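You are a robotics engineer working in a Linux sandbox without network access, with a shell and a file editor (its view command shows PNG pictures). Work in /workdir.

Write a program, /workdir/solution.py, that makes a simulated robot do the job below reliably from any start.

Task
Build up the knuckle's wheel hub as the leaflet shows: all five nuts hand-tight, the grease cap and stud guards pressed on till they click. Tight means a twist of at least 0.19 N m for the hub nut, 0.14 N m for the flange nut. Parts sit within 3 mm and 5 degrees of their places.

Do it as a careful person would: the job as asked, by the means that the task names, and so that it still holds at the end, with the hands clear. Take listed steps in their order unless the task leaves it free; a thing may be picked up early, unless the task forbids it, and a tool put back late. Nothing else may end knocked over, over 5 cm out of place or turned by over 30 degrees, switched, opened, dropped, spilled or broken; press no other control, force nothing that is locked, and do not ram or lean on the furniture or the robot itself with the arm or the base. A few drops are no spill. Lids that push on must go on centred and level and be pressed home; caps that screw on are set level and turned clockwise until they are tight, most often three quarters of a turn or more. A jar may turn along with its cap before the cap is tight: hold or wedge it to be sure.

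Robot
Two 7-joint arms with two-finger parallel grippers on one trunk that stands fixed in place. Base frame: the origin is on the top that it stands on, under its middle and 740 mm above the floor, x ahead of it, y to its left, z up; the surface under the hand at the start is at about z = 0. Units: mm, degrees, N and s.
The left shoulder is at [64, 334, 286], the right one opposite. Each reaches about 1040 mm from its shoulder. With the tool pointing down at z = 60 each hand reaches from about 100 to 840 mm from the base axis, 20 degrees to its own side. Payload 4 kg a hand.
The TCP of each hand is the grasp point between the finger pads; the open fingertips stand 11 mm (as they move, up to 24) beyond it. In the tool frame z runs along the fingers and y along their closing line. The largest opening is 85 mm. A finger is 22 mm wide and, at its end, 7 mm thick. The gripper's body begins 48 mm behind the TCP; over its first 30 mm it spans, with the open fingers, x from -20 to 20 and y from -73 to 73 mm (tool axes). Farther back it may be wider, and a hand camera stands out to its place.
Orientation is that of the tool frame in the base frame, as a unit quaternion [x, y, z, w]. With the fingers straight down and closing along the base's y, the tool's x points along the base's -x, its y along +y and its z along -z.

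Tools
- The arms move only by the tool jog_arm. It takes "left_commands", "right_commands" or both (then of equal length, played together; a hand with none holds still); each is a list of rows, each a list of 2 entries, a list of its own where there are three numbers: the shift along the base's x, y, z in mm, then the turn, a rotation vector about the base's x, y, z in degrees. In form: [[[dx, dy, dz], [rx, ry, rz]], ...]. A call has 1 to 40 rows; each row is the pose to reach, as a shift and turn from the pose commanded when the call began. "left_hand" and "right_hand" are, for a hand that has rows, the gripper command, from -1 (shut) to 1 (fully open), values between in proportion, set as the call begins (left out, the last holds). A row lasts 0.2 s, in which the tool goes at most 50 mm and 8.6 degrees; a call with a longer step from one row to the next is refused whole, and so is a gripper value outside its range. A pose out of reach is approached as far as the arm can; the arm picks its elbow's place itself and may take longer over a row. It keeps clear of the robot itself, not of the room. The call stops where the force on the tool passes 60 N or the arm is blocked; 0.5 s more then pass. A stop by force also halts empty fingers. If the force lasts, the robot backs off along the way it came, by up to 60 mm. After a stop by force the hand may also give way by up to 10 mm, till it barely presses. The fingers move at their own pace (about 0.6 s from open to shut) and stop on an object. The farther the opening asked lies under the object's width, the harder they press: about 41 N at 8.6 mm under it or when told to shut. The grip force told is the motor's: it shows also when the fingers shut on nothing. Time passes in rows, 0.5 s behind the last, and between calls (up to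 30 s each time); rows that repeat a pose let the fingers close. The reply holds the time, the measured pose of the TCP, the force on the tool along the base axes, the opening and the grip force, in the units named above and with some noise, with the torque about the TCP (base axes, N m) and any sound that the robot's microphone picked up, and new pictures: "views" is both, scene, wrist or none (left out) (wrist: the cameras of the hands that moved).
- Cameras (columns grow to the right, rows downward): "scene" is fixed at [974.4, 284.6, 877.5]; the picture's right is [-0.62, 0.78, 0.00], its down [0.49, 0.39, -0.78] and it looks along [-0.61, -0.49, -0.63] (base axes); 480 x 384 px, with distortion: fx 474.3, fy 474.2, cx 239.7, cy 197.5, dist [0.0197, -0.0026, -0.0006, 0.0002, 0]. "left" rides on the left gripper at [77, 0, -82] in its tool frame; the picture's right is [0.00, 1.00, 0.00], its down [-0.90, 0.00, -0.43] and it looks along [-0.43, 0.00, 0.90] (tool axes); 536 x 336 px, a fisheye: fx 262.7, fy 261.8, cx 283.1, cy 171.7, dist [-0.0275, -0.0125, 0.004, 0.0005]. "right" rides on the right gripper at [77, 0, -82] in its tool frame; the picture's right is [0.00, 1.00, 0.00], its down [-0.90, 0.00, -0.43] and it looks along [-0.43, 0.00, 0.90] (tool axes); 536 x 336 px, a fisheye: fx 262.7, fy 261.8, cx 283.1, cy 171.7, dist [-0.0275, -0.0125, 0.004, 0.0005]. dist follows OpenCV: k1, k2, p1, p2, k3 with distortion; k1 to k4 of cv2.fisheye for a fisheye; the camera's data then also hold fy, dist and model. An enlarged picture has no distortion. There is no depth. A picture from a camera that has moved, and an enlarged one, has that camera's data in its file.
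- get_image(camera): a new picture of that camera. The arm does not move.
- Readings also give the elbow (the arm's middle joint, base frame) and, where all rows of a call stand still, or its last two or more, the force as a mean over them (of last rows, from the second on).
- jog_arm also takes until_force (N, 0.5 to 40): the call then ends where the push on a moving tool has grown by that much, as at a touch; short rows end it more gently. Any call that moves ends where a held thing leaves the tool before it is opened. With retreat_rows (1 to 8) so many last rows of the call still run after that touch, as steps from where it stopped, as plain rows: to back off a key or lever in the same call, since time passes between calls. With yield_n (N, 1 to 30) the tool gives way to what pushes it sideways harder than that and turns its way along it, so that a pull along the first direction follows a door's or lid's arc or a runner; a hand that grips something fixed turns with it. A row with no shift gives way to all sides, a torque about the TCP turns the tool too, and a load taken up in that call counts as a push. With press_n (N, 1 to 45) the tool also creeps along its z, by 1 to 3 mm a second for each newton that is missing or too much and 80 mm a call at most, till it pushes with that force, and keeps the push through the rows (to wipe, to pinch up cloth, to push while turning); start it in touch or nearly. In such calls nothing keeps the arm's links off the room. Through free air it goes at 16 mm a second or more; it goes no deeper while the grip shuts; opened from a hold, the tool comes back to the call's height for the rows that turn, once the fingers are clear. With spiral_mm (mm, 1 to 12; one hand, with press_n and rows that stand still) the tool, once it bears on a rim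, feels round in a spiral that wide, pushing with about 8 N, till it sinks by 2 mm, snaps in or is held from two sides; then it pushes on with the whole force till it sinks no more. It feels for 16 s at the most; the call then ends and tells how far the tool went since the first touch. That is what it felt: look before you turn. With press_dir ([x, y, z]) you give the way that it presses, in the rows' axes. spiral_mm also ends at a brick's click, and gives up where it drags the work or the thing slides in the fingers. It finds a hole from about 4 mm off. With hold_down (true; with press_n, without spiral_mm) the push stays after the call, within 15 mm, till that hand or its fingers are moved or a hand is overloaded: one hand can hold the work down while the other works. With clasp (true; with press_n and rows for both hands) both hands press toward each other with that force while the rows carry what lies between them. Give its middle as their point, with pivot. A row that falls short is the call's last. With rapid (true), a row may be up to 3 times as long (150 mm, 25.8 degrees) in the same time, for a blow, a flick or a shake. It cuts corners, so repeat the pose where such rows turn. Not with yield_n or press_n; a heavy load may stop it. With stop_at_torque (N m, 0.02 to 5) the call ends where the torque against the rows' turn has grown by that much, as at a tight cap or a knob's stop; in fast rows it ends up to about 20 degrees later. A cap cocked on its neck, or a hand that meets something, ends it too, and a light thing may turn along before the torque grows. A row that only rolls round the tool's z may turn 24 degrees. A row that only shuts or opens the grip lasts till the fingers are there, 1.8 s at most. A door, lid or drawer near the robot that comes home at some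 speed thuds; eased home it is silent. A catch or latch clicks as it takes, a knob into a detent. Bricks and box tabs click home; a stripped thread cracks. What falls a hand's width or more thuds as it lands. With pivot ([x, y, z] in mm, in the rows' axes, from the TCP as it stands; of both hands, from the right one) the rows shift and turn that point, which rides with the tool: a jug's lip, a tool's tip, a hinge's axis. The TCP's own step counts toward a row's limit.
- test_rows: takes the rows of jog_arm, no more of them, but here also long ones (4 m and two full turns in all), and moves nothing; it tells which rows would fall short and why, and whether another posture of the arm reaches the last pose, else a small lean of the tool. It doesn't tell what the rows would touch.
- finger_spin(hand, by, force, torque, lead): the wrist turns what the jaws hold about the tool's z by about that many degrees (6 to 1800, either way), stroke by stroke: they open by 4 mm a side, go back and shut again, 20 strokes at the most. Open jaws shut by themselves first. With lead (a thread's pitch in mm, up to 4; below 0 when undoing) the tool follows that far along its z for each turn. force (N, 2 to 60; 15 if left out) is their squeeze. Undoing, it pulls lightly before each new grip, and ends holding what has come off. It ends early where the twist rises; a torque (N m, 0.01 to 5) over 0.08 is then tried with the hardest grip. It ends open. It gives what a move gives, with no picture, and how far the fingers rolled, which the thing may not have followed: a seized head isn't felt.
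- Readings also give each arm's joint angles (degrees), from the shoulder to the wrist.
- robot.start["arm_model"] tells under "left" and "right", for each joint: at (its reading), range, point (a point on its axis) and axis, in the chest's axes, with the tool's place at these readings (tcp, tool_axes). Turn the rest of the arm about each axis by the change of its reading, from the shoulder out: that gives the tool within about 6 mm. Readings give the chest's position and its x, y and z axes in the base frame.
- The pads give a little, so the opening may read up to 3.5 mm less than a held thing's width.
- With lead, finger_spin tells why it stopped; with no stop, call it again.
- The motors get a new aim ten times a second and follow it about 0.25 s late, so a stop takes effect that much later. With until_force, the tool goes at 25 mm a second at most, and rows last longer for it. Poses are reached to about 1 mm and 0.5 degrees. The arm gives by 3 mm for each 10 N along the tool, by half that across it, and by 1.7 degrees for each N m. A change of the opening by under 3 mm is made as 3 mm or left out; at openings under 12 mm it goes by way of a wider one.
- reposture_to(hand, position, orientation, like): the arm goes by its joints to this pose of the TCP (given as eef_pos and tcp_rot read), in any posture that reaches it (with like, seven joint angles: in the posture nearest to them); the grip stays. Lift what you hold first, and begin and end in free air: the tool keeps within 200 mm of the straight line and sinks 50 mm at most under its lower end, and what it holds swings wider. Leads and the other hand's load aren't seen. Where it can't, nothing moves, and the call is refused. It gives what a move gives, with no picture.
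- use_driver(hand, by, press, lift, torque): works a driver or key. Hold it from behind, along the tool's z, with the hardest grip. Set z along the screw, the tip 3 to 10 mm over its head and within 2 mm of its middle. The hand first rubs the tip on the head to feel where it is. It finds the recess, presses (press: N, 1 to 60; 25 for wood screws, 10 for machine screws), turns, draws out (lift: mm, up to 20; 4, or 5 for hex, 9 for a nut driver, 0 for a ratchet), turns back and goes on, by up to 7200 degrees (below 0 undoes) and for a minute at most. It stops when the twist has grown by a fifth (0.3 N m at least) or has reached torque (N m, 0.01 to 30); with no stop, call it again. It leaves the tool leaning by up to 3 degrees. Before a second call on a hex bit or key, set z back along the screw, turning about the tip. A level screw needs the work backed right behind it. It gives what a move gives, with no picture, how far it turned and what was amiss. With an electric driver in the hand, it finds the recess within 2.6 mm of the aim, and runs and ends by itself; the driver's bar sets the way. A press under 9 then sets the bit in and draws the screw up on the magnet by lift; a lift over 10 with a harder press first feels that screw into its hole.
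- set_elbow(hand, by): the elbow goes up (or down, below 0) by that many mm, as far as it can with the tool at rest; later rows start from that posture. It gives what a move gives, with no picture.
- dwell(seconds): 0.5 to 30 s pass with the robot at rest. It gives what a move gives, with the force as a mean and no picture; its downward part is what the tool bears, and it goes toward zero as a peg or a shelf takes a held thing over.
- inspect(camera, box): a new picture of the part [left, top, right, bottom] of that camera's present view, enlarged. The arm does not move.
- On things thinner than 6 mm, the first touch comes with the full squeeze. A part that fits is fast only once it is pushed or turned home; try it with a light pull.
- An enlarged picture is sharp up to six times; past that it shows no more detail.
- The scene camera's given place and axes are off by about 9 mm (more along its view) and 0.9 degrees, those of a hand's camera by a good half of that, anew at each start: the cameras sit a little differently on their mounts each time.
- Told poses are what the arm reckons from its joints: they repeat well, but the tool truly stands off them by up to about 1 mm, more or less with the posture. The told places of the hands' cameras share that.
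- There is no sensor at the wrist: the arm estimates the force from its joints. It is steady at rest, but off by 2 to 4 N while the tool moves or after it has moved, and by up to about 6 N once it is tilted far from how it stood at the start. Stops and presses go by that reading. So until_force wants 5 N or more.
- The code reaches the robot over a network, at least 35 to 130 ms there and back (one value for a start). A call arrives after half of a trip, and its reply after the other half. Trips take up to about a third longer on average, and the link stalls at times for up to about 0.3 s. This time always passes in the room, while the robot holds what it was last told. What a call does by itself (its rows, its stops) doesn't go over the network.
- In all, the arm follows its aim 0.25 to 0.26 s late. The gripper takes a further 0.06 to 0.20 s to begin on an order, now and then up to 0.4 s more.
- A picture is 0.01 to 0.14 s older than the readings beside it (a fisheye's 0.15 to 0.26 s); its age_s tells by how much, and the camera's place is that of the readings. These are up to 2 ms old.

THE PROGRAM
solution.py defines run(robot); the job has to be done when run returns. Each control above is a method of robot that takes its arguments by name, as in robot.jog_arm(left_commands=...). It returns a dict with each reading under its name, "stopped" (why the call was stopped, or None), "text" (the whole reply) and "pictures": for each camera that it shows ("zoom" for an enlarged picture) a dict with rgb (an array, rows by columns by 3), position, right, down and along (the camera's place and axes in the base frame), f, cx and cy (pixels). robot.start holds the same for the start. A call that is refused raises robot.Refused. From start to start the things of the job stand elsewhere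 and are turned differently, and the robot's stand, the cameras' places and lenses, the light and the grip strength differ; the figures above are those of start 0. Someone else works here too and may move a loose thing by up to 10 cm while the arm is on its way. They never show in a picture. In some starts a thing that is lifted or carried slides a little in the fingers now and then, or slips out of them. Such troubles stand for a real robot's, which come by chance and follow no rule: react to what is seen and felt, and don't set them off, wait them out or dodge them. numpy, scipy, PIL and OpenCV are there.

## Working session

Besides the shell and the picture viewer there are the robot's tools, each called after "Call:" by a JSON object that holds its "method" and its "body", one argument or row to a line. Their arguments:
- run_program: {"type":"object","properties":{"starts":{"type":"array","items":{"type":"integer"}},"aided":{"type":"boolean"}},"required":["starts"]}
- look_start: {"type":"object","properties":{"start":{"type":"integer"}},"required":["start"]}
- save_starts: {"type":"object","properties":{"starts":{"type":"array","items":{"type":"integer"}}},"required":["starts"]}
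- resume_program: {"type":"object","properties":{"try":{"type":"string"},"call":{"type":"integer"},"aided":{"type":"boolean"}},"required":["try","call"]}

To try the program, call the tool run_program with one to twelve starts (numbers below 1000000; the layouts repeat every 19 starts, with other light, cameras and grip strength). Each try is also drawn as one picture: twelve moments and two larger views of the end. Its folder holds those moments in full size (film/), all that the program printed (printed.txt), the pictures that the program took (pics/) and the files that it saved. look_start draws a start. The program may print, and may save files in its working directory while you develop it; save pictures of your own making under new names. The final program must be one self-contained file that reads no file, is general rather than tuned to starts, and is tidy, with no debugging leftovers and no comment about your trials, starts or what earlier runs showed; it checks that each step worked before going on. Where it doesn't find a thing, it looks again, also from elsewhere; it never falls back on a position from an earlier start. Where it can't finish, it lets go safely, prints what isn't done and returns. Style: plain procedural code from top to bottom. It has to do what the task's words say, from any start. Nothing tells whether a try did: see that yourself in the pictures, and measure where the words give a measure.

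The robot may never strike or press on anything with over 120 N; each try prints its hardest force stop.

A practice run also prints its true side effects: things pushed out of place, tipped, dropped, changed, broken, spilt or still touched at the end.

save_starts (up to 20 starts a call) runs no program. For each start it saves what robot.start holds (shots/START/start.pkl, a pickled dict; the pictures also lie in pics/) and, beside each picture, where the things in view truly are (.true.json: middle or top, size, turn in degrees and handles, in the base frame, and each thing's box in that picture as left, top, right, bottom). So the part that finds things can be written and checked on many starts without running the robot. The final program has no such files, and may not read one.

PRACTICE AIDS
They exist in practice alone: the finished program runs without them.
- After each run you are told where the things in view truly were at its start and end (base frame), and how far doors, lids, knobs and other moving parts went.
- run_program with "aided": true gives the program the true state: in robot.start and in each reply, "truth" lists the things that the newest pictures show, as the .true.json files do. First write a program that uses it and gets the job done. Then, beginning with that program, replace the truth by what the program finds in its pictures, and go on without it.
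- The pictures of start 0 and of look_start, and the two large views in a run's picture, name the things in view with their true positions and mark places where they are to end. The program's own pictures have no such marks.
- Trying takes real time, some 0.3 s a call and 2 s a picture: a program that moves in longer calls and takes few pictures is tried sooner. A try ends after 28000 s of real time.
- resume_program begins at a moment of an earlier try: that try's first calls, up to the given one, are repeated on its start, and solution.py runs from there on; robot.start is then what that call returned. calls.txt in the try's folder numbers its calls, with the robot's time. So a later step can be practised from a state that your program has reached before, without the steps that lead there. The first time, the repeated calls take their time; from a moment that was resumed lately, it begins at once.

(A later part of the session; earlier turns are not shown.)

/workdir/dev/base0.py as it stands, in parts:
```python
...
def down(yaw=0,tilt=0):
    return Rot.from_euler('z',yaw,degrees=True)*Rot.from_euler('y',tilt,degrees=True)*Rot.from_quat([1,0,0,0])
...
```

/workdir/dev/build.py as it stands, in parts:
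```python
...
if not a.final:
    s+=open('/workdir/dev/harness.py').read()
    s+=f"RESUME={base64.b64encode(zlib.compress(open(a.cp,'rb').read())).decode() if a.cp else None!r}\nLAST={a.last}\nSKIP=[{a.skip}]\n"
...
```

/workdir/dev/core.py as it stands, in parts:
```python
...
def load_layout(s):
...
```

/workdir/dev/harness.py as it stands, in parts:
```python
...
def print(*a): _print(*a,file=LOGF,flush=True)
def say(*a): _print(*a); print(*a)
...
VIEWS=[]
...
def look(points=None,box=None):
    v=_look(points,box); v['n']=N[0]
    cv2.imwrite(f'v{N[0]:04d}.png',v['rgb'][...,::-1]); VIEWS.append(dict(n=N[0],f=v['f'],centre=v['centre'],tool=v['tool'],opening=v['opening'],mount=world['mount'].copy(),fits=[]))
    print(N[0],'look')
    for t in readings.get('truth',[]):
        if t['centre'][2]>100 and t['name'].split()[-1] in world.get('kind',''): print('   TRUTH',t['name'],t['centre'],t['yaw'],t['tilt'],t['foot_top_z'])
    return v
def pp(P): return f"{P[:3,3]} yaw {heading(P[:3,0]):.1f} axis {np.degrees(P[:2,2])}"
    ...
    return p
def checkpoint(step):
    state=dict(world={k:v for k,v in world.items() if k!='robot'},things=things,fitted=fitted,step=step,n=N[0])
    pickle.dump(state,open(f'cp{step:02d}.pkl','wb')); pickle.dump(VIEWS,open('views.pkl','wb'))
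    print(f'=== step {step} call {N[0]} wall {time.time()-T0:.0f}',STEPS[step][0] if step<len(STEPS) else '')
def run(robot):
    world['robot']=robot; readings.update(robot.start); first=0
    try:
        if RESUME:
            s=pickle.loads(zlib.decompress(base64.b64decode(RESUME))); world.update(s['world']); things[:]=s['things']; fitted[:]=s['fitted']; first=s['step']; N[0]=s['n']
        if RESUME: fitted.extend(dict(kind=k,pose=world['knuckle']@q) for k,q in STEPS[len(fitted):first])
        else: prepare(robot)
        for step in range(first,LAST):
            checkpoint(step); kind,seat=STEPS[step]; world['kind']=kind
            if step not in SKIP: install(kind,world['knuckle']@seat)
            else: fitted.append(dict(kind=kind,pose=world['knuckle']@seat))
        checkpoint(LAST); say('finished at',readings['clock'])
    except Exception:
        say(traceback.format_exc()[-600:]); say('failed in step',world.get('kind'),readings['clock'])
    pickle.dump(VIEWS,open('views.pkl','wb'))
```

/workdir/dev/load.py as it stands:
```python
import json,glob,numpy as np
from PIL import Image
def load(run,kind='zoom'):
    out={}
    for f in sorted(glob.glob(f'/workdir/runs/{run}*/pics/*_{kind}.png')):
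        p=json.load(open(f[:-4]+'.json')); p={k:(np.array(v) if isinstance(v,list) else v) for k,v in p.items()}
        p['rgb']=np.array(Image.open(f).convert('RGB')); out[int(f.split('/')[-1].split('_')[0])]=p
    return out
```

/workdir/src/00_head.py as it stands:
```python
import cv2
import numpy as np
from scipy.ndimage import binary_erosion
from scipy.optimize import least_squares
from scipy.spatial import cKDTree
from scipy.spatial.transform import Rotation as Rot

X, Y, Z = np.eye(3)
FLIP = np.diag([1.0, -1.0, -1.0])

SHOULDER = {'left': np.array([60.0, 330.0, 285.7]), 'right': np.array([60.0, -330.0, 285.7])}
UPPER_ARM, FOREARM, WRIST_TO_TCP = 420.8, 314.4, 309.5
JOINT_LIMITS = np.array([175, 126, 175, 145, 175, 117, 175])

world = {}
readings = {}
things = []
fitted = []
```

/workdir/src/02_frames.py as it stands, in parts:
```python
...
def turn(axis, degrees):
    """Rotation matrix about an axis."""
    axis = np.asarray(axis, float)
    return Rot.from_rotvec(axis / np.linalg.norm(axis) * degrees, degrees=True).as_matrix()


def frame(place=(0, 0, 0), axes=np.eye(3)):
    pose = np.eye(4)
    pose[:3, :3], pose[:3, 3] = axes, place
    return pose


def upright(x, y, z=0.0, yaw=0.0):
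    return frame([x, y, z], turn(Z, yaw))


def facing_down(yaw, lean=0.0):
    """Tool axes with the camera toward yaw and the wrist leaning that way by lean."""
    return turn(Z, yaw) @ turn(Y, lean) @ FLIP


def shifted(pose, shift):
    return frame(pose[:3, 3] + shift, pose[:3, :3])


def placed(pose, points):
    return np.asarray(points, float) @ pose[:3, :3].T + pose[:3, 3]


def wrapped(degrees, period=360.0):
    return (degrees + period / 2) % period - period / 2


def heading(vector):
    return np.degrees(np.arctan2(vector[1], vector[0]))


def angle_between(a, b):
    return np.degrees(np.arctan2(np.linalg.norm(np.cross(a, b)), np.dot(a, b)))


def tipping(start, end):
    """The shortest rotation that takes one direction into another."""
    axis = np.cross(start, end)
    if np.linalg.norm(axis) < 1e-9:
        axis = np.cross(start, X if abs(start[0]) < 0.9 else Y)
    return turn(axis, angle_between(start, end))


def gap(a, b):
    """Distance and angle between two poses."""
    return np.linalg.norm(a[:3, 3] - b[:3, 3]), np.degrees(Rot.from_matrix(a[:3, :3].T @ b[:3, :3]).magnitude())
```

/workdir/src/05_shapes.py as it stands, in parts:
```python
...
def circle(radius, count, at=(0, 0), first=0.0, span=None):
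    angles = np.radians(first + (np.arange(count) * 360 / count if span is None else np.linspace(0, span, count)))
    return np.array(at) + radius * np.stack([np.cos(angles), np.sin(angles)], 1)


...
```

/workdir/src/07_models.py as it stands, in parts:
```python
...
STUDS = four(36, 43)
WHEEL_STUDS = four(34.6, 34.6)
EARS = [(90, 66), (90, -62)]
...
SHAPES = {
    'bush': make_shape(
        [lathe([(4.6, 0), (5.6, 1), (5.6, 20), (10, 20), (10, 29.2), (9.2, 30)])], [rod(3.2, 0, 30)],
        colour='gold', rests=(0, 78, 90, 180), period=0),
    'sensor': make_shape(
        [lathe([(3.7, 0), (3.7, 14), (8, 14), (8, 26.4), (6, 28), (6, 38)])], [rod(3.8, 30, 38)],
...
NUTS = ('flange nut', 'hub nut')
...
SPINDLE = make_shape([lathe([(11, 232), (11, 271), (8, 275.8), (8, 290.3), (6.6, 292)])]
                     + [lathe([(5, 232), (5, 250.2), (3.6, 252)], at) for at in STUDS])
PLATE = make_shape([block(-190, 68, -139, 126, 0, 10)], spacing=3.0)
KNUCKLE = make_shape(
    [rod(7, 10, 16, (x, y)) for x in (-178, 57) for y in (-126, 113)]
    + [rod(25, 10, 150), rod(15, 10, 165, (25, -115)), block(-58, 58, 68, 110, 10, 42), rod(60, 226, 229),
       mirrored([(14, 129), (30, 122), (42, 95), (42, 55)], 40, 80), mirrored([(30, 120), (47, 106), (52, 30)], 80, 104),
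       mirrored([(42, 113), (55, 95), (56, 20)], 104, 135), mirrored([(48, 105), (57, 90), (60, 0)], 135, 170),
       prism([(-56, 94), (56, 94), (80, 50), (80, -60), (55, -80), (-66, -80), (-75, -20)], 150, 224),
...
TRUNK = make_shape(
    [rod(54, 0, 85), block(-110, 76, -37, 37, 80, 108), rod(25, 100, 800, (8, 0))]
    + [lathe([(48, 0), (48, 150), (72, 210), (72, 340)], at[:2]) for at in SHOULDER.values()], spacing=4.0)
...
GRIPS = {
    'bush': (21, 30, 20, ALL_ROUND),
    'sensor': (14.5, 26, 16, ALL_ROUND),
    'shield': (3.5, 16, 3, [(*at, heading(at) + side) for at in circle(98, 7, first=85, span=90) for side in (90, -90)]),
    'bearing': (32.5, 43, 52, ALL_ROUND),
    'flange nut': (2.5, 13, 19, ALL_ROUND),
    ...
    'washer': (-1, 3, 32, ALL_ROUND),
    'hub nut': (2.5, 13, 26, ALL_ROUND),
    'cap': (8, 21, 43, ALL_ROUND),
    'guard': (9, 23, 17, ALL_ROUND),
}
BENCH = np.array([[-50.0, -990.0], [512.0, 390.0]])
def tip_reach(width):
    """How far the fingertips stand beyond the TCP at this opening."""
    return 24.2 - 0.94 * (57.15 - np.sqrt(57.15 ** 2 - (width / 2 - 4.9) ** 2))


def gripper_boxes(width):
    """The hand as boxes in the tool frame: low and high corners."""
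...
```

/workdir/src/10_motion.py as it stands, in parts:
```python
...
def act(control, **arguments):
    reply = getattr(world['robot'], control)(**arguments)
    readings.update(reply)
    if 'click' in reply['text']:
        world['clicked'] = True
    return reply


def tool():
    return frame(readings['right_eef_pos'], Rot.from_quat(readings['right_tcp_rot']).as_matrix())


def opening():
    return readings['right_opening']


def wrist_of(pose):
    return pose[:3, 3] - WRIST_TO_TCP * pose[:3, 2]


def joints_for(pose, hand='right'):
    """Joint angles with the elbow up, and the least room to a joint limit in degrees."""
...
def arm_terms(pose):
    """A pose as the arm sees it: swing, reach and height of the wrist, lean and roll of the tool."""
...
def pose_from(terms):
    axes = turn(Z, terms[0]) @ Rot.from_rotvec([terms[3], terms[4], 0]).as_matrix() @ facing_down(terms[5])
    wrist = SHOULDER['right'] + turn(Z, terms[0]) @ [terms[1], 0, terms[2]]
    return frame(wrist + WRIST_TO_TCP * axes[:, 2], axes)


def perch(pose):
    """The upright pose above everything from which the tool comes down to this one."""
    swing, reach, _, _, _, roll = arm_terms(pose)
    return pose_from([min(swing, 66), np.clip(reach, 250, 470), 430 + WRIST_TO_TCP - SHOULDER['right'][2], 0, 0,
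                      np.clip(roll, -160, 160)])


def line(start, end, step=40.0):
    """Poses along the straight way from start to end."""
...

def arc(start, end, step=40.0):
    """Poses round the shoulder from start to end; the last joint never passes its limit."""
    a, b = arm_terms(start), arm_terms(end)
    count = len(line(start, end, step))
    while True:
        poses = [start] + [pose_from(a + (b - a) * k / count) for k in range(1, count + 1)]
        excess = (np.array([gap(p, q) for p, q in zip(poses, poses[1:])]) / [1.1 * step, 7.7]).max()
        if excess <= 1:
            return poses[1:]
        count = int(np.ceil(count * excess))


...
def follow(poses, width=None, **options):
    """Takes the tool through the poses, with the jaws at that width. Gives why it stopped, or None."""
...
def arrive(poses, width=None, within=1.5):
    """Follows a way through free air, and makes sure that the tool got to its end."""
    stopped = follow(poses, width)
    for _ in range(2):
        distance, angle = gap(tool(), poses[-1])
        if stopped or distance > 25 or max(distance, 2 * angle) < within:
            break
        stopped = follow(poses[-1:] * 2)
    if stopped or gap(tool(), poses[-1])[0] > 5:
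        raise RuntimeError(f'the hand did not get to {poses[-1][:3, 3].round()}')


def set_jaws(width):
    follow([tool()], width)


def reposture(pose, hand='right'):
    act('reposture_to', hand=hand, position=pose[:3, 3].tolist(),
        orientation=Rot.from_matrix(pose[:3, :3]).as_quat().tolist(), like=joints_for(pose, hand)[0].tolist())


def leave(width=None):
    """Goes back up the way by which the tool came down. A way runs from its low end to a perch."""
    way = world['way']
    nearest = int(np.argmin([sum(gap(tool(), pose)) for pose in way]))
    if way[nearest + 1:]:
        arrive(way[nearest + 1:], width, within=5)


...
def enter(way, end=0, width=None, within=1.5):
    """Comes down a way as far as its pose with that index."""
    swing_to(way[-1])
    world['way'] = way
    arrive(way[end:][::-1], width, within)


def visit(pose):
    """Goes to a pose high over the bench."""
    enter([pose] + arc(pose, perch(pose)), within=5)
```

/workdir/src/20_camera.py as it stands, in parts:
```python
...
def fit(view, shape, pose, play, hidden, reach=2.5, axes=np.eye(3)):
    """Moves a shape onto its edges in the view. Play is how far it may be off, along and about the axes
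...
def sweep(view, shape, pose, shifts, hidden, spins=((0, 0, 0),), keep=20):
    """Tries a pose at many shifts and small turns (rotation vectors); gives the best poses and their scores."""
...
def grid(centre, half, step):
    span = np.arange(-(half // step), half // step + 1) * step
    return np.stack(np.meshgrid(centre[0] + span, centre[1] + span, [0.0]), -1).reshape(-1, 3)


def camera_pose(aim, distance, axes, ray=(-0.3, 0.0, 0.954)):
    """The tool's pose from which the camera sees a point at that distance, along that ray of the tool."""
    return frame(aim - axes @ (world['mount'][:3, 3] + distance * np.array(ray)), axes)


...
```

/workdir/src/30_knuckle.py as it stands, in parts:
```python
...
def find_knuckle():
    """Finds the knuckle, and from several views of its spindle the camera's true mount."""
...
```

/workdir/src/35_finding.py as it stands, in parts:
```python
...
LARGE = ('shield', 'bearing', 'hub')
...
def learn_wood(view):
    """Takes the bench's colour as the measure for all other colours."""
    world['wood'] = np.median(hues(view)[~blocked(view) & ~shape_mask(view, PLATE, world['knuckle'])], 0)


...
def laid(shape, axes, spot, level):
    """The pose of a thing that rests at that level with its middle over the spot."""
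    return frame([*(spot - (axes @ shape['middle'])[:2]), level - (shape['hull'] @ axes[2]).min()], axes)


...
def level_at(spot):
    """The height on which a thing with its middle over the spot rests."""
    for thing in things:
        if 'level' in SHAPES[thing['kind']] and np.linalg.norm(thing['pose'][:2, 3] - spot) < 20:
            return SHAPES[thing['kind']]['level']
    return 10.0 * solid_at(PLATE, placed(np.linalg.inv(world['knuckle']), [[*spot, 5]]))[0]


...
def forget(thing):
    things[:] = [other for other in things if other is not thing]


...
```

```bash
cd /workdir; cat > src/40_planning.py <<'EOF'


# ---------------------------------------------------------------- planning grasps and ways

def surroundings(skip=None):
    """Points on everything that the arm must keep clear of, from low to high."""
    bodies = [(shape, world['knuckle']) for shape in (KNUCKLE, SPINDLE, PLATE)] + [(TRUNK, np.eye(4))]
    bodies += [(SHAPES[thing['kind']], thing['pose']) for thing in things + fitted if thing is not skip]
    points = np.vstack([placed(pose, shape['skin']) for shape, pose in bodies])
    points = points[np.argsort(points[:, 2])]
    tall = points[(points[:, 2] > 150) & (np.hypot(*(points - SHOULDER['right'])[:, :2].T) > 80)]
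    return dict(points=points, tree=cKDTree(points), tall=cKDTree(tall))


def box_corners(pose, boxes):
    return placed(pose, [(x, y, z) for box in boxes for x in box[:, 0] for y in box[:, 1] for z in box[:, 2]])


def hand_room(pose, width, points):
    """The least distance of the hand from the points, less an allowance for all but the fingers; 20 at most."""
    boxes = gripper_boxes(width)
    lows = pose[2, 3] + (boxes * pose[2, :3]).min(1).sum(1)
    allowance = 4.0 * (boxes[:, 1, 2] < -10)
    local = (points[np.searchsorted(points[:, 2], lows.min() - 24):] - pose[:3, 3]) @ pose[:3, :3]
    local = local[(np.abs(local[:, 1]) < 100) & (np.abs(local[:, 0] - 22) < 105)]
    room = min(20.0, lows[allowance > 0].min() - 4, np.hypot(*local[local[:, 2] < -95, :2].T).min(initial=99) - 48)
    for (low, high), spare in zip(boxes, allowance):
        near = local[(local[:, 2] > low[2] - 24) & (local[:, 2] < high[2] + 24)]
        outside = np.maximum(np.maximum(low - near, near - high), 0)
        room = min(room, np.sqrt(np.einsum('ij,ij->i', outside, outside).min(initial=999)) - spare)
    return room


def arm_room(pose, scene, load):
    """The lesser of the room to the joint limits (degrees) and of the arm's links to tall things and the load (mm)."""
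    angles, margin = joints_for(pose)
    if margin <= 0:
        return margin
    elbow = SHOULDER['right'] + UPPER_ARM * turn(Z, angles[0]) @ turn(Y, angles[1]) @ Z
    links = np.vstack([np.linspace(SHOULDER['right'], elbow, 14)[3:], np.linspace(elbow, wrist_of(pose), 12)])
    room = min(margin - 3, scene['tall'].query(links, distance_upper_bound=100)[0].min() - 62)
    return room if load is None else min(room, cdist(links, placed(pose, load[::4])).min() - 85)


def crowding(room):
    """The cost of passing with so little room."""
    return np.inf if room < 1 else max(0.0, 6 / room - 0.5)


def way_cost(poses, width, scene, load=None, bound=np.inf):
    """The cost of the tightest place on a way. A load is a cloud of points in the tool's frame."""
    cost = 0.0
    for pose in poses[::4] + poses[2::4] + poses[1::2]:
        room = min(arm_room(pose, scene, load), hand_room(pose, width, scene['points']))
        if load is not None:
            room = min(room, scene['tree'].query(placed(pose, load), distance_upper_bound=30)[0].min(initial=30) - 2)
        cost = max(cost, crowding(room))
        if cost >= bound:
            return np.inf
    return cost


def load_of(kind, held):
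    skin = SHAPES[kind]['skin']
    return placed(held, skin[::1 + len(skin) // 500])


def way_out(grasp, kind, held, scene, bound, outlet=None):
    """The best way up from a grasp to its perch, and its cost. A part on the knuckle comes off by its outlet."""
    width, load = GRIPS[kind][2] + 10, load_of(kind, held)
    lift = line(grasp, shifted(grasp, 30 * Z if outlet is None else outlet), 10)
    least = way_cost([grasp] + lift, width, scene, bound=bound)
    if least < bound and outlet is None:
        touching = scene['tree'].query(placed(grasp, load))[0] < 8
        least = max(least, way_cost(lift, width, scene, load[~touching], bound))
    escapes = [np.zeros(3), -70 * grasp[:3, 2]] + [np.r_[side, 25] for far in (50, 110) for side in circle(far, 8)]
    best = None
    for escape in escapes:
        extra = np.linalg.norm(escape) / 300
        if least + extra >= bound:
            break
        aside = line(lift[-1], shifted(lift[-1], escape), 15)
        rest = aside + arc(aside[-1], perch(aside[-1]), 22)
        cost = max(least, way_cost(rest, width, scene, load, bound - extra)) + extra
        if cost < bound:
            best, bound = [grasp] + lift + rest, cost
    return best, bound


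def grasps_of(thing):
    """Tool poses that hold a thing without touching what it rests on, each with a cost for its leaning."""
    tips, top, width, places = GRIPS[thing['kind']]
    floor = 1.0 + 10.0 * (level_at(placed(thing['pose'], SHAPES[thing['kind']]['middle'])[:2]) == 10)
    fingers = gripper_boxes(width)[:4]
    grasps = []
    for x, y, yaw in places:
        for lean in [*range(-40, 40, 5), *range(40, 320, 10)]:
            axes = facing_down(yaw, lean)
            slant = angle_between(thing['pose'][:3, :3] @ axes[:, 2], -Z)
            if slant > 52 or abs(thing['pose'][2, :3] @ axes[:, 1]) > 0.2:
                continue
            standing = thing['pose'][2, 2] > 0.35
            height = tips + 11 * (abs(axes[2, 2]) + abs(axes[2, 0])) if standing else (tips + top) / 2 + 2
            pose = thing['pose'] @ frame(np.array([x, y, height]) + (11 - tip_reach(width)) * axes[:, 2], axes)
            rise = max(0.0, floor - box_corners(pose, fingers)[:, 2].min())
            off_centre = abs(wrapped(heading([x, y]) - 130)) / 60 if x or y else 0.0
            off_flats = abs(wrapped(yaw - 30, 60)) / 30 if thing['kind'] in NUTS else 0.0
            askew = abs(wrapped(lean))
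            if rise < 12:
                cost = slant / 60 + askew / 25 + 0.3 * (askew > 0) + off_centre + off_flats
                grasps.append((cost, shifted(pose, rise * Z)))
    return sorted(grasps, key=lambda grasp: grasp[0])


def shortfall(kind, held):
    """How far above its seat a part must stay for the fingers to keep off what lies round the seat."""
    tips, _, width, _ = GRIPS[kind]
    return max(0.0, tips - 1 - box_corners(np.linalg.inv(held), gripper_boxes(width)[:2])[:, 2].min())


def hover_height(seat):
    """How far above its seat a part is clear of the spindle, the stud or the hole that takes it."""
    on_spindle = np.linalg.norm(seat[:2, 3] - world['knuckle'][:2, 3]) < 10
    return 300 - seat[2, 3] if on_spindle else 30.0


def way_in(kind, seat, held, scene, roll=0.0):
    """The best way up from a seat with the part held like this and the wrist near that roll, the seat as turned
    for it, and the cost."""
    width = GRIPS[kind][2] + 8
    options = []
    for spin in range(0, 360, SHAPES[kind]['period'] if kind in LARGE else 15) if held[2, 2] < -0.6 else ():
        turned = seat @ upright(0, 0, 0, spin)
        low = turned @ upright(0, 0, shortfall(kind, held)) @ np.linalg.inv(held)
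        options.append((abs(arm_terms(low)[5] - roll) / 400 + angle_between(low[:3, 2], -Z) / 200, turned, low))
    best, bound = (None, None), 6.0
    for extra, turned, low in sorted(options, key=lambda option: option[0]):
        if extra >= bound:
            break
        rise = line(low, turned @ upright(0, 0, hover_height(seat)) @ np.linalg.inv(held), 15)
        cost = way_cost([low] + rise, width, scene, bound=4 * (bound - extra)) / 4
        rest = arc(rise[-1], perch(rise[-1]), 30)
        cost = extra + max(cost, way_cost(rest, width, scene, load_of(kind, held), (bound - extra) * np.isfinite(cost)))
        if cost < bound:
            best, bound = ([low] + rise + rest, turned), cost
    return *best, bound


def plan_pick(thing, seat, allowed):
    """The best way up from a grasp of a thing, or None. Grasps that also serve for its seat (if any) come first."""
    kind, scene = thing['kind'], surroundings(thing)
    own = placed(thing['pose'], SHAPES[kind]['skin'])
    own = own[np.argsort(own[:, 2])]
    options = [(cost + abs(arm_terms(grasp)[5]) / 1000, grasp) for cost, grasp in grasps_of(thing)]
    best, bound, seat_costs = None, 30.0, {}
    for cost, grasp in sorted(options, key=lambda option: option[0]):
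        if cost + min(seat_costs.values(), default=0) >= bound - 0.05:
            break
        held = np.linalg.inv(grasp) @ thing['pose']
        if joints_for(grasp)[1] < 4 or not allowed(grasp) or hand_room(grasp, GRIPS[kind][2] + 10, own) < 0.3:
            continue
        way, tightness = way_out(grasp, kind, held, scene, bound - cost, thing.get('outlet'))
        if way is None:
            continue
        key = tuple(np.round(held[:3, :3] if kind in LARGE else held[:3, 2], 1).ravel())
        if key not in seat_costs:
            seat_costs[key] = 0.0 if seat is None else way_in(kind, seat, held, scene)[2]
        if cost + tightness + seat_costs[key] < bound:
            best, bound = way, cost + tightness + seat_costs[key]
    return best


def plan_set_down(kind, held):
    """The way up from a free spot of the bench where the held part can rest as upright as may be, or None."""
    shape, scene = SHAPES[kind], surroundings()
    spots = np.array([(x, y) for x in range(160, 440, 25) for y in range(-760, 260, 25)], float)
    room = np.minimum(cKDTree(scene['points'][:, :2]).query(spots)[0], BENCH[1, 0] - spots[:, 0])
    merit = np.minimum(room, 70 + shape['size'].max() / 2) - 0.04 * np.linalg.norm(spots - tool()[:2, 3], axis=1)
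    fingers = box_corners(np.linalg.inv(held), gripper_boxes(GRIPS[kind][2] + 10)[:4])
    for tilt in sorted({*shape['rests'], *(-tilt for tilt in shape['rests'])}, key=abs):
        axes = turn(Y, tilt) @ tipping(FLIP @ held[:3, 2], Z) @ FLIP @ held[:3, :3]
        drop = max(0.0, (shape['hull'] @ axes[2]).min() - (fingers @ axes[2]).min())
        for spot in spots[np.argsort(-merit)[:60:4]] if (axes @ held[2, :3])[2] < -0.55 and drop < 20 else ():
            for yaw in sorted(range(-180, 180, 30), key=lambda yaw: abs(wrapped(yaw - heading(tool()[:3, 0])))):
                grasp = laid(shape, turn(Z, yaw) @ axes, spot, drop) @ np.linalg.inv(held)
                way = way_out(grasp, kind, held, scene, 0.3)[0]
                if way:
                    return way
    return None


def plan_carry(kind, held, way, goal):
    """A short and low way for the held part: from a pose of the way that it comes up by, over an apex to the goal."""
    scene, load, width = surroundings(), load_of(kind, held), GRIPS[kind][2] + 2
    options = []
    for k, above, part, turned in product({*range(0, len(way), 3), len(way) - 1}, (10, 30, 60, 110, 200, 330),
                                          (1.0, 0.8, 0.6, 0.4, 0.2, 0.0), (1.0, 0.5, 0.0)):
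        over = shifted(goal, above * Z)
        apex = np.r_[way[k][:2, 3] + part * (over[:2, 3] - way[k][:2, 3]), max(over[2, 3], way[k][2, 3])]
        corners = np.array([way[0][:3, 3], way[k][:3, 3], apex, over[:3, 3], goal[:3, 3]])
        heights = (corners[1:, 2] + corners[:-1, 2]) / 2 + 2 * np.maximum(corners[1:, 0] - 430, 0)
        if apex[2] < 480:
            options.append((np.linalg.norm(np.diff(corners, axis=0), axis=1) @ heights - turned, k, apex, over, turned))
    for _, k, apex, over, turned in sorted(options, key=lambda option: option[0]):
        apex = frame(apex, pose_from((1 - turned) * arm_terms(way[k]) + turned * arm_terms(over))[:3, :3])
        if way_cost([apex, over, way[k]], width, scene, load, 0.3) < 0.3:
            route = arc(way[k], apex, 25, straight=True) + arc(apex, over, 25, straight=True)
            if way_cost(route, width, scene, load, 0.3) < 0.3:
                return way[:k + 1] + route + line(over, goal, 25)
    return way + arc(way[-1], perch(goal)) + arc(perch(goal), goal)
EOF
python3 - <<'EOF'
p='/workdir/src/00_head.py'; s=open(p).read()
s=s.replace("import cv2\n","from itertools import product\n\nimport cv2\n").replace("from scipy.spatial.transform","from scipy.spatial.distance import cdist\nfrom scipy.spatial.transform")
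open(p,'w').write(s)
p='/workdir/src/10_motion.py'; s=open(p).read()
s=s.replace('''def arc(start, end, step=40.0):
    """Poses round the shoulder from start to end; the last joint never passes its limit."""''','''def arc(start, end, step=40.0, straight=False):
    """Poses round the shoulder, or straight, from start to end; the last joint never passes its limit."""''')
s=s.replace('''        excess = (np''','''        if straight:
            poses = [frame(at, pose[:3, :3]) for at, pose in zip(np.linspace(start[:3, 3], end[:3, 3], count + 1), poses)]
        excess = (np''')
s=s.replace("""    if 'click' in reply['text']:""","""    if re.search('heard:.*(snap|click)', reply['text']):""")
s=s.replace('''def leave(width=None):
    """Goes back up the way by which the tool came down. A way runs from its low end to a perch."""
    way = world['way']
    nearest = int(np.argmin([sum(gap(tool(), pose)) for pose in way]))
    if way[nearest + 1:]:
        arrive(way[nearest + 1:], width, within=5)
''','''def ahead(way, pose):
    """The rest of a way, from its pose nearest to this one."""
    return way[int(np.argmin([sum(gap(pose, other)) for other in way])):]


def leave():
    """Goes back up the way by which the tool came down. A way runs from its low end to a perch."""
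    rest = ahead(world['way'], tool())[1:]
    if rest:
        arrive(rest, within=5)
''')
s=s.replace("""    if stopped or gap(tool(), poses[-1])[0] > 5:
        raise RuntimeError(f'the hand did not get to {poses[-1][:3, 3].round()}')""","""    if stopped or gap(tool(), poses[-1])[0] > 6:
        raise RuntimeError(stopped or 'the hand fell short of its aim')""")
open(p,'w').write(s)
p='/workdir/src/00_head.py'; s=open(p).read()
s=s.replace("from itertools","import re\nfrom itertools")
open(p,'w').write(s)
p='/workdir/src/07_models.py'; s=open(p).read()
s=s.replace("'cap': (8, 21, 43","'cap': (3, 21, 43").replace("'guard': (9, 23, 17","'guard': (3, 23, 17").replace("'hub nut': (2.5,","'hub nut': (2,").replace("'bearing': (32.5,","'bearing': (32,")
open(p,'w').write(s)
EOF
cat > src/50_steps.py <<'EOF'


# ---------------------------------------------------------------- the leaflet's steps

# The parts in their order, each with its seat in the knuckle's frame; the guards' seats turn with the hub.
STEPS = ([('bush', upright(*at, 205)) for at in EARS]
         + [('sensor', frame([-41, 87, 237], turn(Z, 114.5) @ turn(Y, 31)) @ upright(0, 0, -19)),
            ('shield', upright(0, 0, 229, 90)), ('bearing', upright(0, 0, 207, 90))]
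         + [('flange nut', upright(*at, 237.3)) for at in STUDS]
         + [('seal', upright(0, 0, 251)), ('hub', upright(0, 0, 212)), ('washer', upright(0, 0, 276)),
            ('hub nut', upright(0, 0, 279)), ('cap', upright(0, 0, 276))]
         + [('guard', upright(*at, 265.5)) for at in WHEEL_STUDS])
SUNK = {'bush': 20, 'sensor': 14, 'bearing': 25, 'hub': 46}
THREAD = 9.0
TORQUE = {'flange nut': 0.25, 'hub nut': 0.3}
CLICKING = ('cap', 'guard')


# ---------------------------------------------------------------- searching

# Places of the hand (x, y, z, turn, lean) from which its camera sees the whole bench.
SURVEY = [(480, -300, 400, 5, 5), (330, -560, 400, -40, 0), (400, -640, 400, -45, 0), (190, -640, 400, -70, 0),
          (190, -270, 400, 100, 0), (180, -90, 400, 60, 0), (170, 130, 400, 75, 0), (410, 110, 390, 52, 0),
          (430, -60, 400, 35, 0), (300, -90, 360, 80, 15)]


def survey_poses():
    return [frame([x, y, z], facing_down(yaw, lean)) for x, y, z, yaw, lean in SURVEY]


def side_poses():
    """Poses that look at the bench from other sides, and under the knuckle."""
    scene = surroundings()
    poses = [camera_pose(np.r_[at, 0], 470, facing_down(heading(at - world['knuckle'][:2, 3]), 15))
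             for at in circle(100, 8, world['knuckle'][:2, 3])]
    poses += [frame([x, y, z], facing_down(yaw - 70, 10)) for x, y, z, yaw, _ in SURVEY]
    return [pose for pose in poses if way_cost([pose] + arc(pose, perch(pose)), 85, scene) < 0.1]


def scan(pose):
    visit(pose)
    take_stock(look(box=[173, 0, 393, 210]))


def loose(kind):
    return [thing for thing in things if thing['kind'] == kind]


def missing(kind):
    """How many parts of this kind are neither fitted nor known to lie somewhere."""
    return sum(step[0] == kind for step in STEPS) - sum(part['kind'] == kind for part in things + fitted)


def search(kind):
    """Looks over the bench, outward from where the last trouble was, till no part of this kind is missing."""
    for poses in (survey_poses, side_poses):
        for pose in sorted(poses(), key=lambda pose: gap(pose, world['trouble'])[0]) if missing(kind) > 0 else ():
            scan(pose)
            if missing(kind) <= 0:
                return


def surround(kind, pose, margin):
    """Points round a part, for framing a picture."""
    hull = SHAPES[kind]['hull']
    hull = placed(pose, hull[np.hypot(hull[:, 0], hull[:, 1]) < 70])
    return np.vstack([hull + margin * side for side in (X, Y, -X, -Y)])


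def on_seat(kind, seat):
    """Looks at a seat. Gives the pose of the part that stands on or over it, or None."""
    shape = dict(SHAPES[kind], sunk=SUNK.get(kind, -1))
    eye = camera_pose(placed(seat, shape['middle']), 200, facing_down(0, 10))
    visit(shifted(eye, max(0.0, 345 - eye[2, 3]) * Z))
    view = look(surround(kind, seat, 25))
    shifts = np.vstack([grid([0, 0], 1.5, 0.75) + height * Z for height in np.arange(-3, 28, 0.75)]) @ seat[:3, :3].T
    twists = range(-30, 30, 6) if kind in NUTS else range(-45, 45, 3) if kind == 'hub' else (0,)
    guesses = [seat] + sweep(view, shape, seat, shifts, view['fingers'], np.outer(twists, seat[:3, 2]), 60)[0][::10]
    fits = [fit(view, shape, guess, [1, 1, 2, 2, 2, 4], view['fingers'], 1.5) for guess in guesses]
    pose, agreement = max(fits, key=lambda result: result[1])
    world['agreement'] = agreement
    return pose if agreement > 0.35 else None


# ---------------------------------------------------------------- taking a part and setting it down

def holds(kind):
    width = GRIPS[kind][2]
    return readings['right_gripper_force'] > 3 and max(1.5, width - 6) < opening() < width + 4


def release(kind):
    set_jaws(GRIPS[kind][2] + 8)
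    world['held'] = None


def pick(thing, seat, way):
    """Lifts a thing a little, after a close look at it on the way down. Gives its pose in the tool's frame."""
    kind, first, width = thing['kind'], way[0], GRIPS[thing['kind']][2] + 10
    enter(way, next(k for k, pose in enumerate(way) if gap(pose, first)[0] > 75), width, within=5)
    if 'outlet' not in thing:
        take_stock(look(surround(kind, thing['pose'], 45)))
    if not any(thing is other for other in loose(kind)):
        raise RuntimeError(f'the {kind} is no longer where it was')
    way = plan_pick(thing, seat, lambda grasp: max(gap(grasp, first)) < 22)
    if way is None:
        raise RuntimeError(f'the {kind} does not lie as it seemed')
    world['way'] = way
    arrive(way[2:max(3, len(way) - len(ahead(way, tool())))][::-1], within=1.0)
    world['tried'].append(way[0])
    forget(thing)
    if follow(line(way[2], way[0], 4) + way[:1], until_force=14):
        raise RuntimeError(f'the fingers touched something at the {kind}')
    set_jaws(0)
    if not holds(kind):
        set_jaws(width)
        raise RuntimeError(f'the {kind} is not in the fingers')
    held = np.linalg.inv(tool()) @ thing['pose']
    held[1, 3] = (np.linalg.inv(way[0]) @ thing['pose'])[1, 3]
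    world['held'] = kind, held
    arrive(line(way[0], shifted(way[0], thing.get('outlet', 30 * Z)), 10), within=5)
    return in_hand(kind, held)


def in_hand(kind, held):
    """Where the part truly sits in the hand. Its distance from the camera is believed only if clearly changed."""
    shape, hand = SHAPES[kind], tool()
    if not holds(kind):
        raise RuntimeError(f'the {kind} has slipped out')
    before = hand @ held
    view = look(surround(kind, before, 14))
    shifts = grid([0, 0], 9, 0.75)[:, [0, 2, 1]] @ hand[:3, :3].T
    twists = range(-30, 30, 10) if kind in NUTS else (0,)
    spins = [tilt * hand[:3, 1] + twist * before[:3, 2] for tilt in range(-15, 16, 3) for twist in twists]
    guesses = [before] + sweep(view, shape, before, shifts, view['fingers'], spins)[0][::5]
    fits = [fit(view, shape, guess, [2, 0.3, 1.5, 0.5, 3, 3], view['fingers'], 1.5, hand[:3, :3]) for guess in guesses]
    pose, agreement = max(fits, key=lambda result: result[1] - 0.01 * gap(result[0], before)[0])
    ray = placed(pose, shape['middle']) - view['pose'][:3, 3]
    ray /= np.linalg.norm(ray)
    doubt = np.clip((placed(pose, shape['middle']) - placed(before, shape['middle'])) @ ray, -1.2, 1.2)
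    held = np.linalg.inv(hand) @ shifted(pose, -doubt * ray)
    world['held'] = kind, held
    world['agreement'] = agreement
    return held


def carry(kind, held, way, goal):
    """Takes the held part to a pose on another way."""
    route = plan_carry(kind, held, ahead(world['way'], tool()), goal)
    world['way'] = route + ahead(way, goal)
    arrive(route, within=5)
    world['way'] = way


def set_down(kind, held):
    """Lays the held part on a free spot of the bench."""
    way = plan_set_down(kind, held)
    if way is None:
        raise RuntimeError(f'there is no room to set the {kind} down')
    carry(kind, held, way, way[3])
    follow(line(way[3], shifted(way[0], -2 * Z), 4), until_force=8)
    things.append(dict(kind=kind, pose=tool() @ held, score=1.3, sharpness=0.0))
    release(kind)


def fetch(kind, seat):
    """Picks up a part of this kind. Where none can be grasped, it moves a neighbour aside and gives None."""
    search(kind)
    if not loose(kind):
        raise RuntimeError(f'no {kind} is to be seen')

    def untried(grasp):
        return sum(max(gap(grasp, other)) < 10 for other in world['tried']) < 2

    for thing in sorted(loose(kind), key=lambda thing: ('outlet' not in thing, -thing['pose'][2, 2].round(1))):
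        way = plan_pick(thing, seat, untried)
        if way:
            return pick(thing, seat, way)
    others = [other for other in things if other['kind'] in GRIPS and other is not thing]
    for other in sorted(others, key=lambda other: gap(other['pose'], thing['pose'])[0])[:2]:
        way = gap(other['pose'], thing['pose'])[0] < 160 and plan_pick(other, None, untried)
        if way:
            return set_down(other['kind'], pick(other, None, way))
    thing['sharpness'] = 0.0
    for pose in sorted(side_poses(), key=lambda pose: gap(pose, thing['pose'])[0])[:2]:
        scan(pose)
    raise RuntimeError(f'there is no way to grasp the {kind}')


# ---------------------------------------------------------------- fitting a part

def standing(seat, pose):
    """How far a part stands above its seat and beside it, and by how much it is tilted."""
    offset = placed(np.linalg.inv(seat), pose[:3, 3])
    return offset[2], np.hypot(*offset[:2]), angle_between(seat[:3, 2], pose[:3, 2])


def insert(kind, seat, held):
    """Lowers the held part from over its seat, feeling for the hole where it catches."""
    axis = seat[:3, 2]
    hover = seat @ upright(0, 0, hover_height(seat))
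    for _ in range(3):
        held = in_hand(kind, held)
        arrive(line(tool(), hover @ np.linalg.inv(held), 15) + [hover @ np.linalg.inv(held)], within=1.0)
        for feel in (True, False):
            goal = max(shortfall(kind, held), THREAD * (kind in NUTS))
            follow(line(tool(), shifted(tool(), (goal - 3 - standing(seat, tool() @ held)[0]) * axis), 4), until_force=10)
            held = in_hand(kind, held)
            if standing(seat, tool() @ held)[0] < goal + (5 if kind in CLICKING + LARGE else 2):
                return
            if feel:
                follow([tool()] * 2, press_n=12, spiral_mm=4, press_dir=(-axis).tolist())
        arrive(line(tool(), shifted(tool(), (hover_height(seat) - standing(seat, tool() @ held)[0]) * axis), 15), within=5)
    raise RuntimeError(f'the {kind} does not go onto its seat')


def place(kind, seat, held):
    """Puts the held part on its seat, or on the bench if it needs another grasp for that."""
    way, seat, _ = way_in(kind, seat, held, surroundings(), arm_terms(tool())[5])
    if way is None:
        return set_down(kind, held)
    world['visited'] = True
    carry(kind, held, way, seat @ upright(0, 0, hover_height(seat)) @ np.linalg.inv(held))
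    world['clicked'] = False
    insert(kind, seat, held)
    if kind in CLICKING:
        follow([tool()] * 10, press_n=28, press_dir=(-seat[:3, 2]).tolist())
    release(kind)


def tighten(kind, pose):
    """Takes a nut on its thread straight from above, and runs it down till it is hand-tight."""
    width = GRIPS[kind][2] + 9
    way = way_in(kind, pose, np.linalg.inv(frame([0, 0, 5.5 + tip_reach(width)], FLIP)), surroundings())[0]
    if way is None:
        raise RuntimeError(f'the hand cannot get at the {kind}')
    enter(way, 1, width, within=1.0)
    if follow(line(way[1], way[0], 4), until_force=12):
        raise RuntimeError(f'the fingers touched something at the {kind}')
    for _ in range(5):
        if act('finger_spin', hand='right', by=1080, lead=1.5, torque=TORQUE[kind])['stopped']:
            break
    world['tight'] = 'torque asked for' in readings['text']


def advance(kind, seat):
    """Takes a step of the leaflet one stage further, by what is seen on the seat. Gives the part's pose once it is home."""
    pose = on_seat(kind, seat) if world['visited'] else None
    if pose is not None:
        height, beside, tilt = standing(seat, pose)
        fast = world['tight'] if kind in NUTS else world['clicked'] or kind not in CLICKING
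        if fast and height < 3 and beside < 3 and tilt < 4:
            return pose
        if kind in NUTS and height < THREAD + 2.5 and tilt < 4:
            return tighten(kind, frame(placed(seat, height * Z), pose[:3, :3]))
        things[:] = [thing for thing in things if 'outlet' not in thing]
        things.append(dict(kind=kind, pose=pose, outlet=max(30, hover_height(seat) - height) * seat[:3, 2],
                           score=1.3, sharpness=0.0))
    held = fetch(kind, seat)
    return None if held is None else place(kind, seat, held)


def recover():
    """Gets the hand empty and back to a perch."""
    if world['held'] and holds(world['held'][0]):
        set_down(*world['held'])
    world['held'] = None
    leave()


def install(kind, seat):
    """Does one step of the leaflet, going on from whatever goes wrong."""
    world.update(visited=False, clicked=False, tight=False, tried=[], held=None)
    for _ in range(12):
        try:
            recover()
            pose = advance(kind, seat)
        except (RuntimeError, world['robot'].Refused) as trouble:
            print(f'Going on after trouble with the {kind}: {trouble}')
            world['trouble'] = tool()
            continue
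        if pose is not None:
            twist = heading((seat[:3, :3].T @ pose[:3, :3])[:, 0]) if kind in ('hub',) + NUTS else 0.0
            fitted.append(dict(kind=kind, pose=seat @ upright(0, 0, 0, twist)))
            return
    raise RuntimeError(f'the {kind} could not be fitted')


def seat_of(kind, seat):
    """A step's seat in the base frame. The hub is looked at once more before the cap hides its middle."""
    hub = next((part for part in fitted if part['kind'] == 'hub'), None)
    if kind == 'cap':
        pose = on_seat('hub', hub['pose'])
        if pose is not None:
            hub['pose'] = upright(*hub['pose'][:3, 3], heading(pose[:3, 0]))
    if kind == 'guard':
        return upright(*hub['pose'][:2, 3], 0, heading(hub['pose'][:3, 0])) @ seat
    return world['knuckle'] @ seat


def prepare(robot):
    axes = Rot.from_matrix(np.array([[0, 1, 0], [-0.9033, 0, -0.429], [-0.429, 0, 0.9033]]).T).as_matrix()
    world.update(mount=frame([77, 0, -82], axes), lens=robot.start['pictures']['right'])
    reposture(frame([220, 540, 400], facing_down(55)), 'left')
    reposture(frame([310, -255, 470], facing_down(0)))
    world.update(way=[tool()], trouble=tool())
    learn_wood(find_knuckle())
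    for pose in survey_poses():
        scan(pose)
EOF
python3 - <<'EOF'
p='/workdir/dev/harness.py'; s=open(p).read()
s=s.replace("install(kind,world['knuckle']@seat)","install(kind,seat_of(kind,seat))")
s=s.replace("def checkpoint(step):","""_pick=pick
def pick(thing,seat,way):
    h=np.linalg.inv(way[0])@thing['pose']
    print('   PICK',thing['kind'],pp(thing['pose']),'tilt %.0f slant %.0f askew %.0f'%(angle_between(thing['pose'][:3,2],Z),angle_between(way[0][:3,2],-Z),angle_between(h[:3,2],-Z)))
    return _pick(thing,seat,way)
_take=take_stock
def take_stock(v):
    before={id(t):(t['kind'],t['pose']) for t in things}; keep=list(things); _take(v)
    for t in keep:
        if not any(t is o for o in things): print('   GONE',t['kind'],t['pose'][:3,3])
    for t in things:
        if id(t) not in before or before[id(t)][0]!=t['kind'] or angle_between(before[id(t)][1][:3,2],t['pose'][:3,2])>20: print('   NEW',t['kind'],t['pose'][:3,3],'tilt %.0f s %.2f'%(angle_between(t['pose'][:3,2],Z),t['score']))
    VIEWS[-1]['fits']+=[(t['kind'],t['pose'],t['pose']) for t in things]
def checkpoint(step):""")
s=s.replace("say('finished at',readings['clock'])","say('finished at',readings['clock'],'wall',round(time.time()-T0))")
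s=s.replace("say(traceback.format_exc()[-600:]); say(","print(traceback.format_exc()); say(traceback.format_exc()[-150:]); say(")
s=s.replace("        if t['centre'][2]>100 and t['name'].split()[-1] in world.get('kind',''):","        if t['name'].endswith(world.get('kind','#')) and (t['centre'][2]>100 or t['tilt']>5) and not any(np.linalg.norm(placed(f['pose'],SHAPES[f['kind']]['middle'])-t['centre'])<4 for f in fitted):")
open(p,'w').write(s)
EOF
cat > /tmp/p.py <<'EOF'
exec(open('/workdir/dev/core.py').read())
for s in map(int,sys.argv[1:]):
    load_layout(s); out=[]; T0=time.time()
    for kind,seat in STEPS:
        seat=world['knuckle']@seat
        c=[t for t in things if t['kind']==kind]
        if not c: continue
        t0=time.time()
        for t in c:
            way=plan_pick(t,seat,lambda g:True)
            if way: break
        forget(t)
        if way is None: out.append(f"**{kind} {t['pose'][:2,3].round()} NONE**")
        else:
            held=np.linalg.inv(way[0])@t['pose']; t1=time.time()
            w2,st,c2=way_in(kind,seat,held,surroundings(),arm_terms(way[0])[5])
            if w2 is None: out.append(f'**{kind} relay**')
            else:
                r=plan_carry(kind,held,way[3:],st@upright(0,0,hover_height(seat))@np.linalg.inv(held)); p=np.array([q[:3,3] for q in r])
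                a=angle_between(held[:3,2],-Z)
                if a>26 or len(r)>40 or p[:,2].max()>385 or time.time()-t0>8: out.append(f"{kind}{t['pose'][:2,3].round().astype(int)} a{a:.0f} n{len(r)} z{p[:,2].max():.0f} x{p[:,0].max():.0f} {t1-t0:.0f}+{time.time()-t1:.0f}s")
        fitted.append(dict(kind=kind,pose=seat))
    print(s,'%.0fs'%(time.time()-T0),' | '.join(out),flush=True)
EOF
export OMP_NUM_THREADS=1 OPENBLAS_NUM_THREADS=1; (python3 /tmp/p.py 1 0 2 3 4 5 7 10 13 > /tmp/o1 2>&1 &  python3 /tmp/p.py 6 8 9 11 12 14 15 16 17 18 > /tmp/o2 2>&1; wait); cat /tmp/o1 /tmp/o2
```

```text
Traceback (most recent call last):
  File "/tmp/p.py", line 10, in <module>
    way=plan_pick(t,seat,lambda g:True)
  File "<string>", line 1103, in plan_pick
  File "<string>", line 1016, in way_out
  File "<string>", line 995, in way_cost
  File "<string>", line 983, in arm_room
ValueError: zero-size array to reduction operation minimum which has no identity
Traceback (most recent call last):
  File "/tmp/p.py", line 10, in <module>
    way=plan_pick(t,seat,lambda g:True)
  File "<string>", line 1103, in plan_pick
  File "<string>", line 1016, in way_out
  File "<string>", line 995, in way_cost
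  File "<string>", line 983, in arm_room
ValueError: zero-size array to reduction operation minimum which has no identity
```

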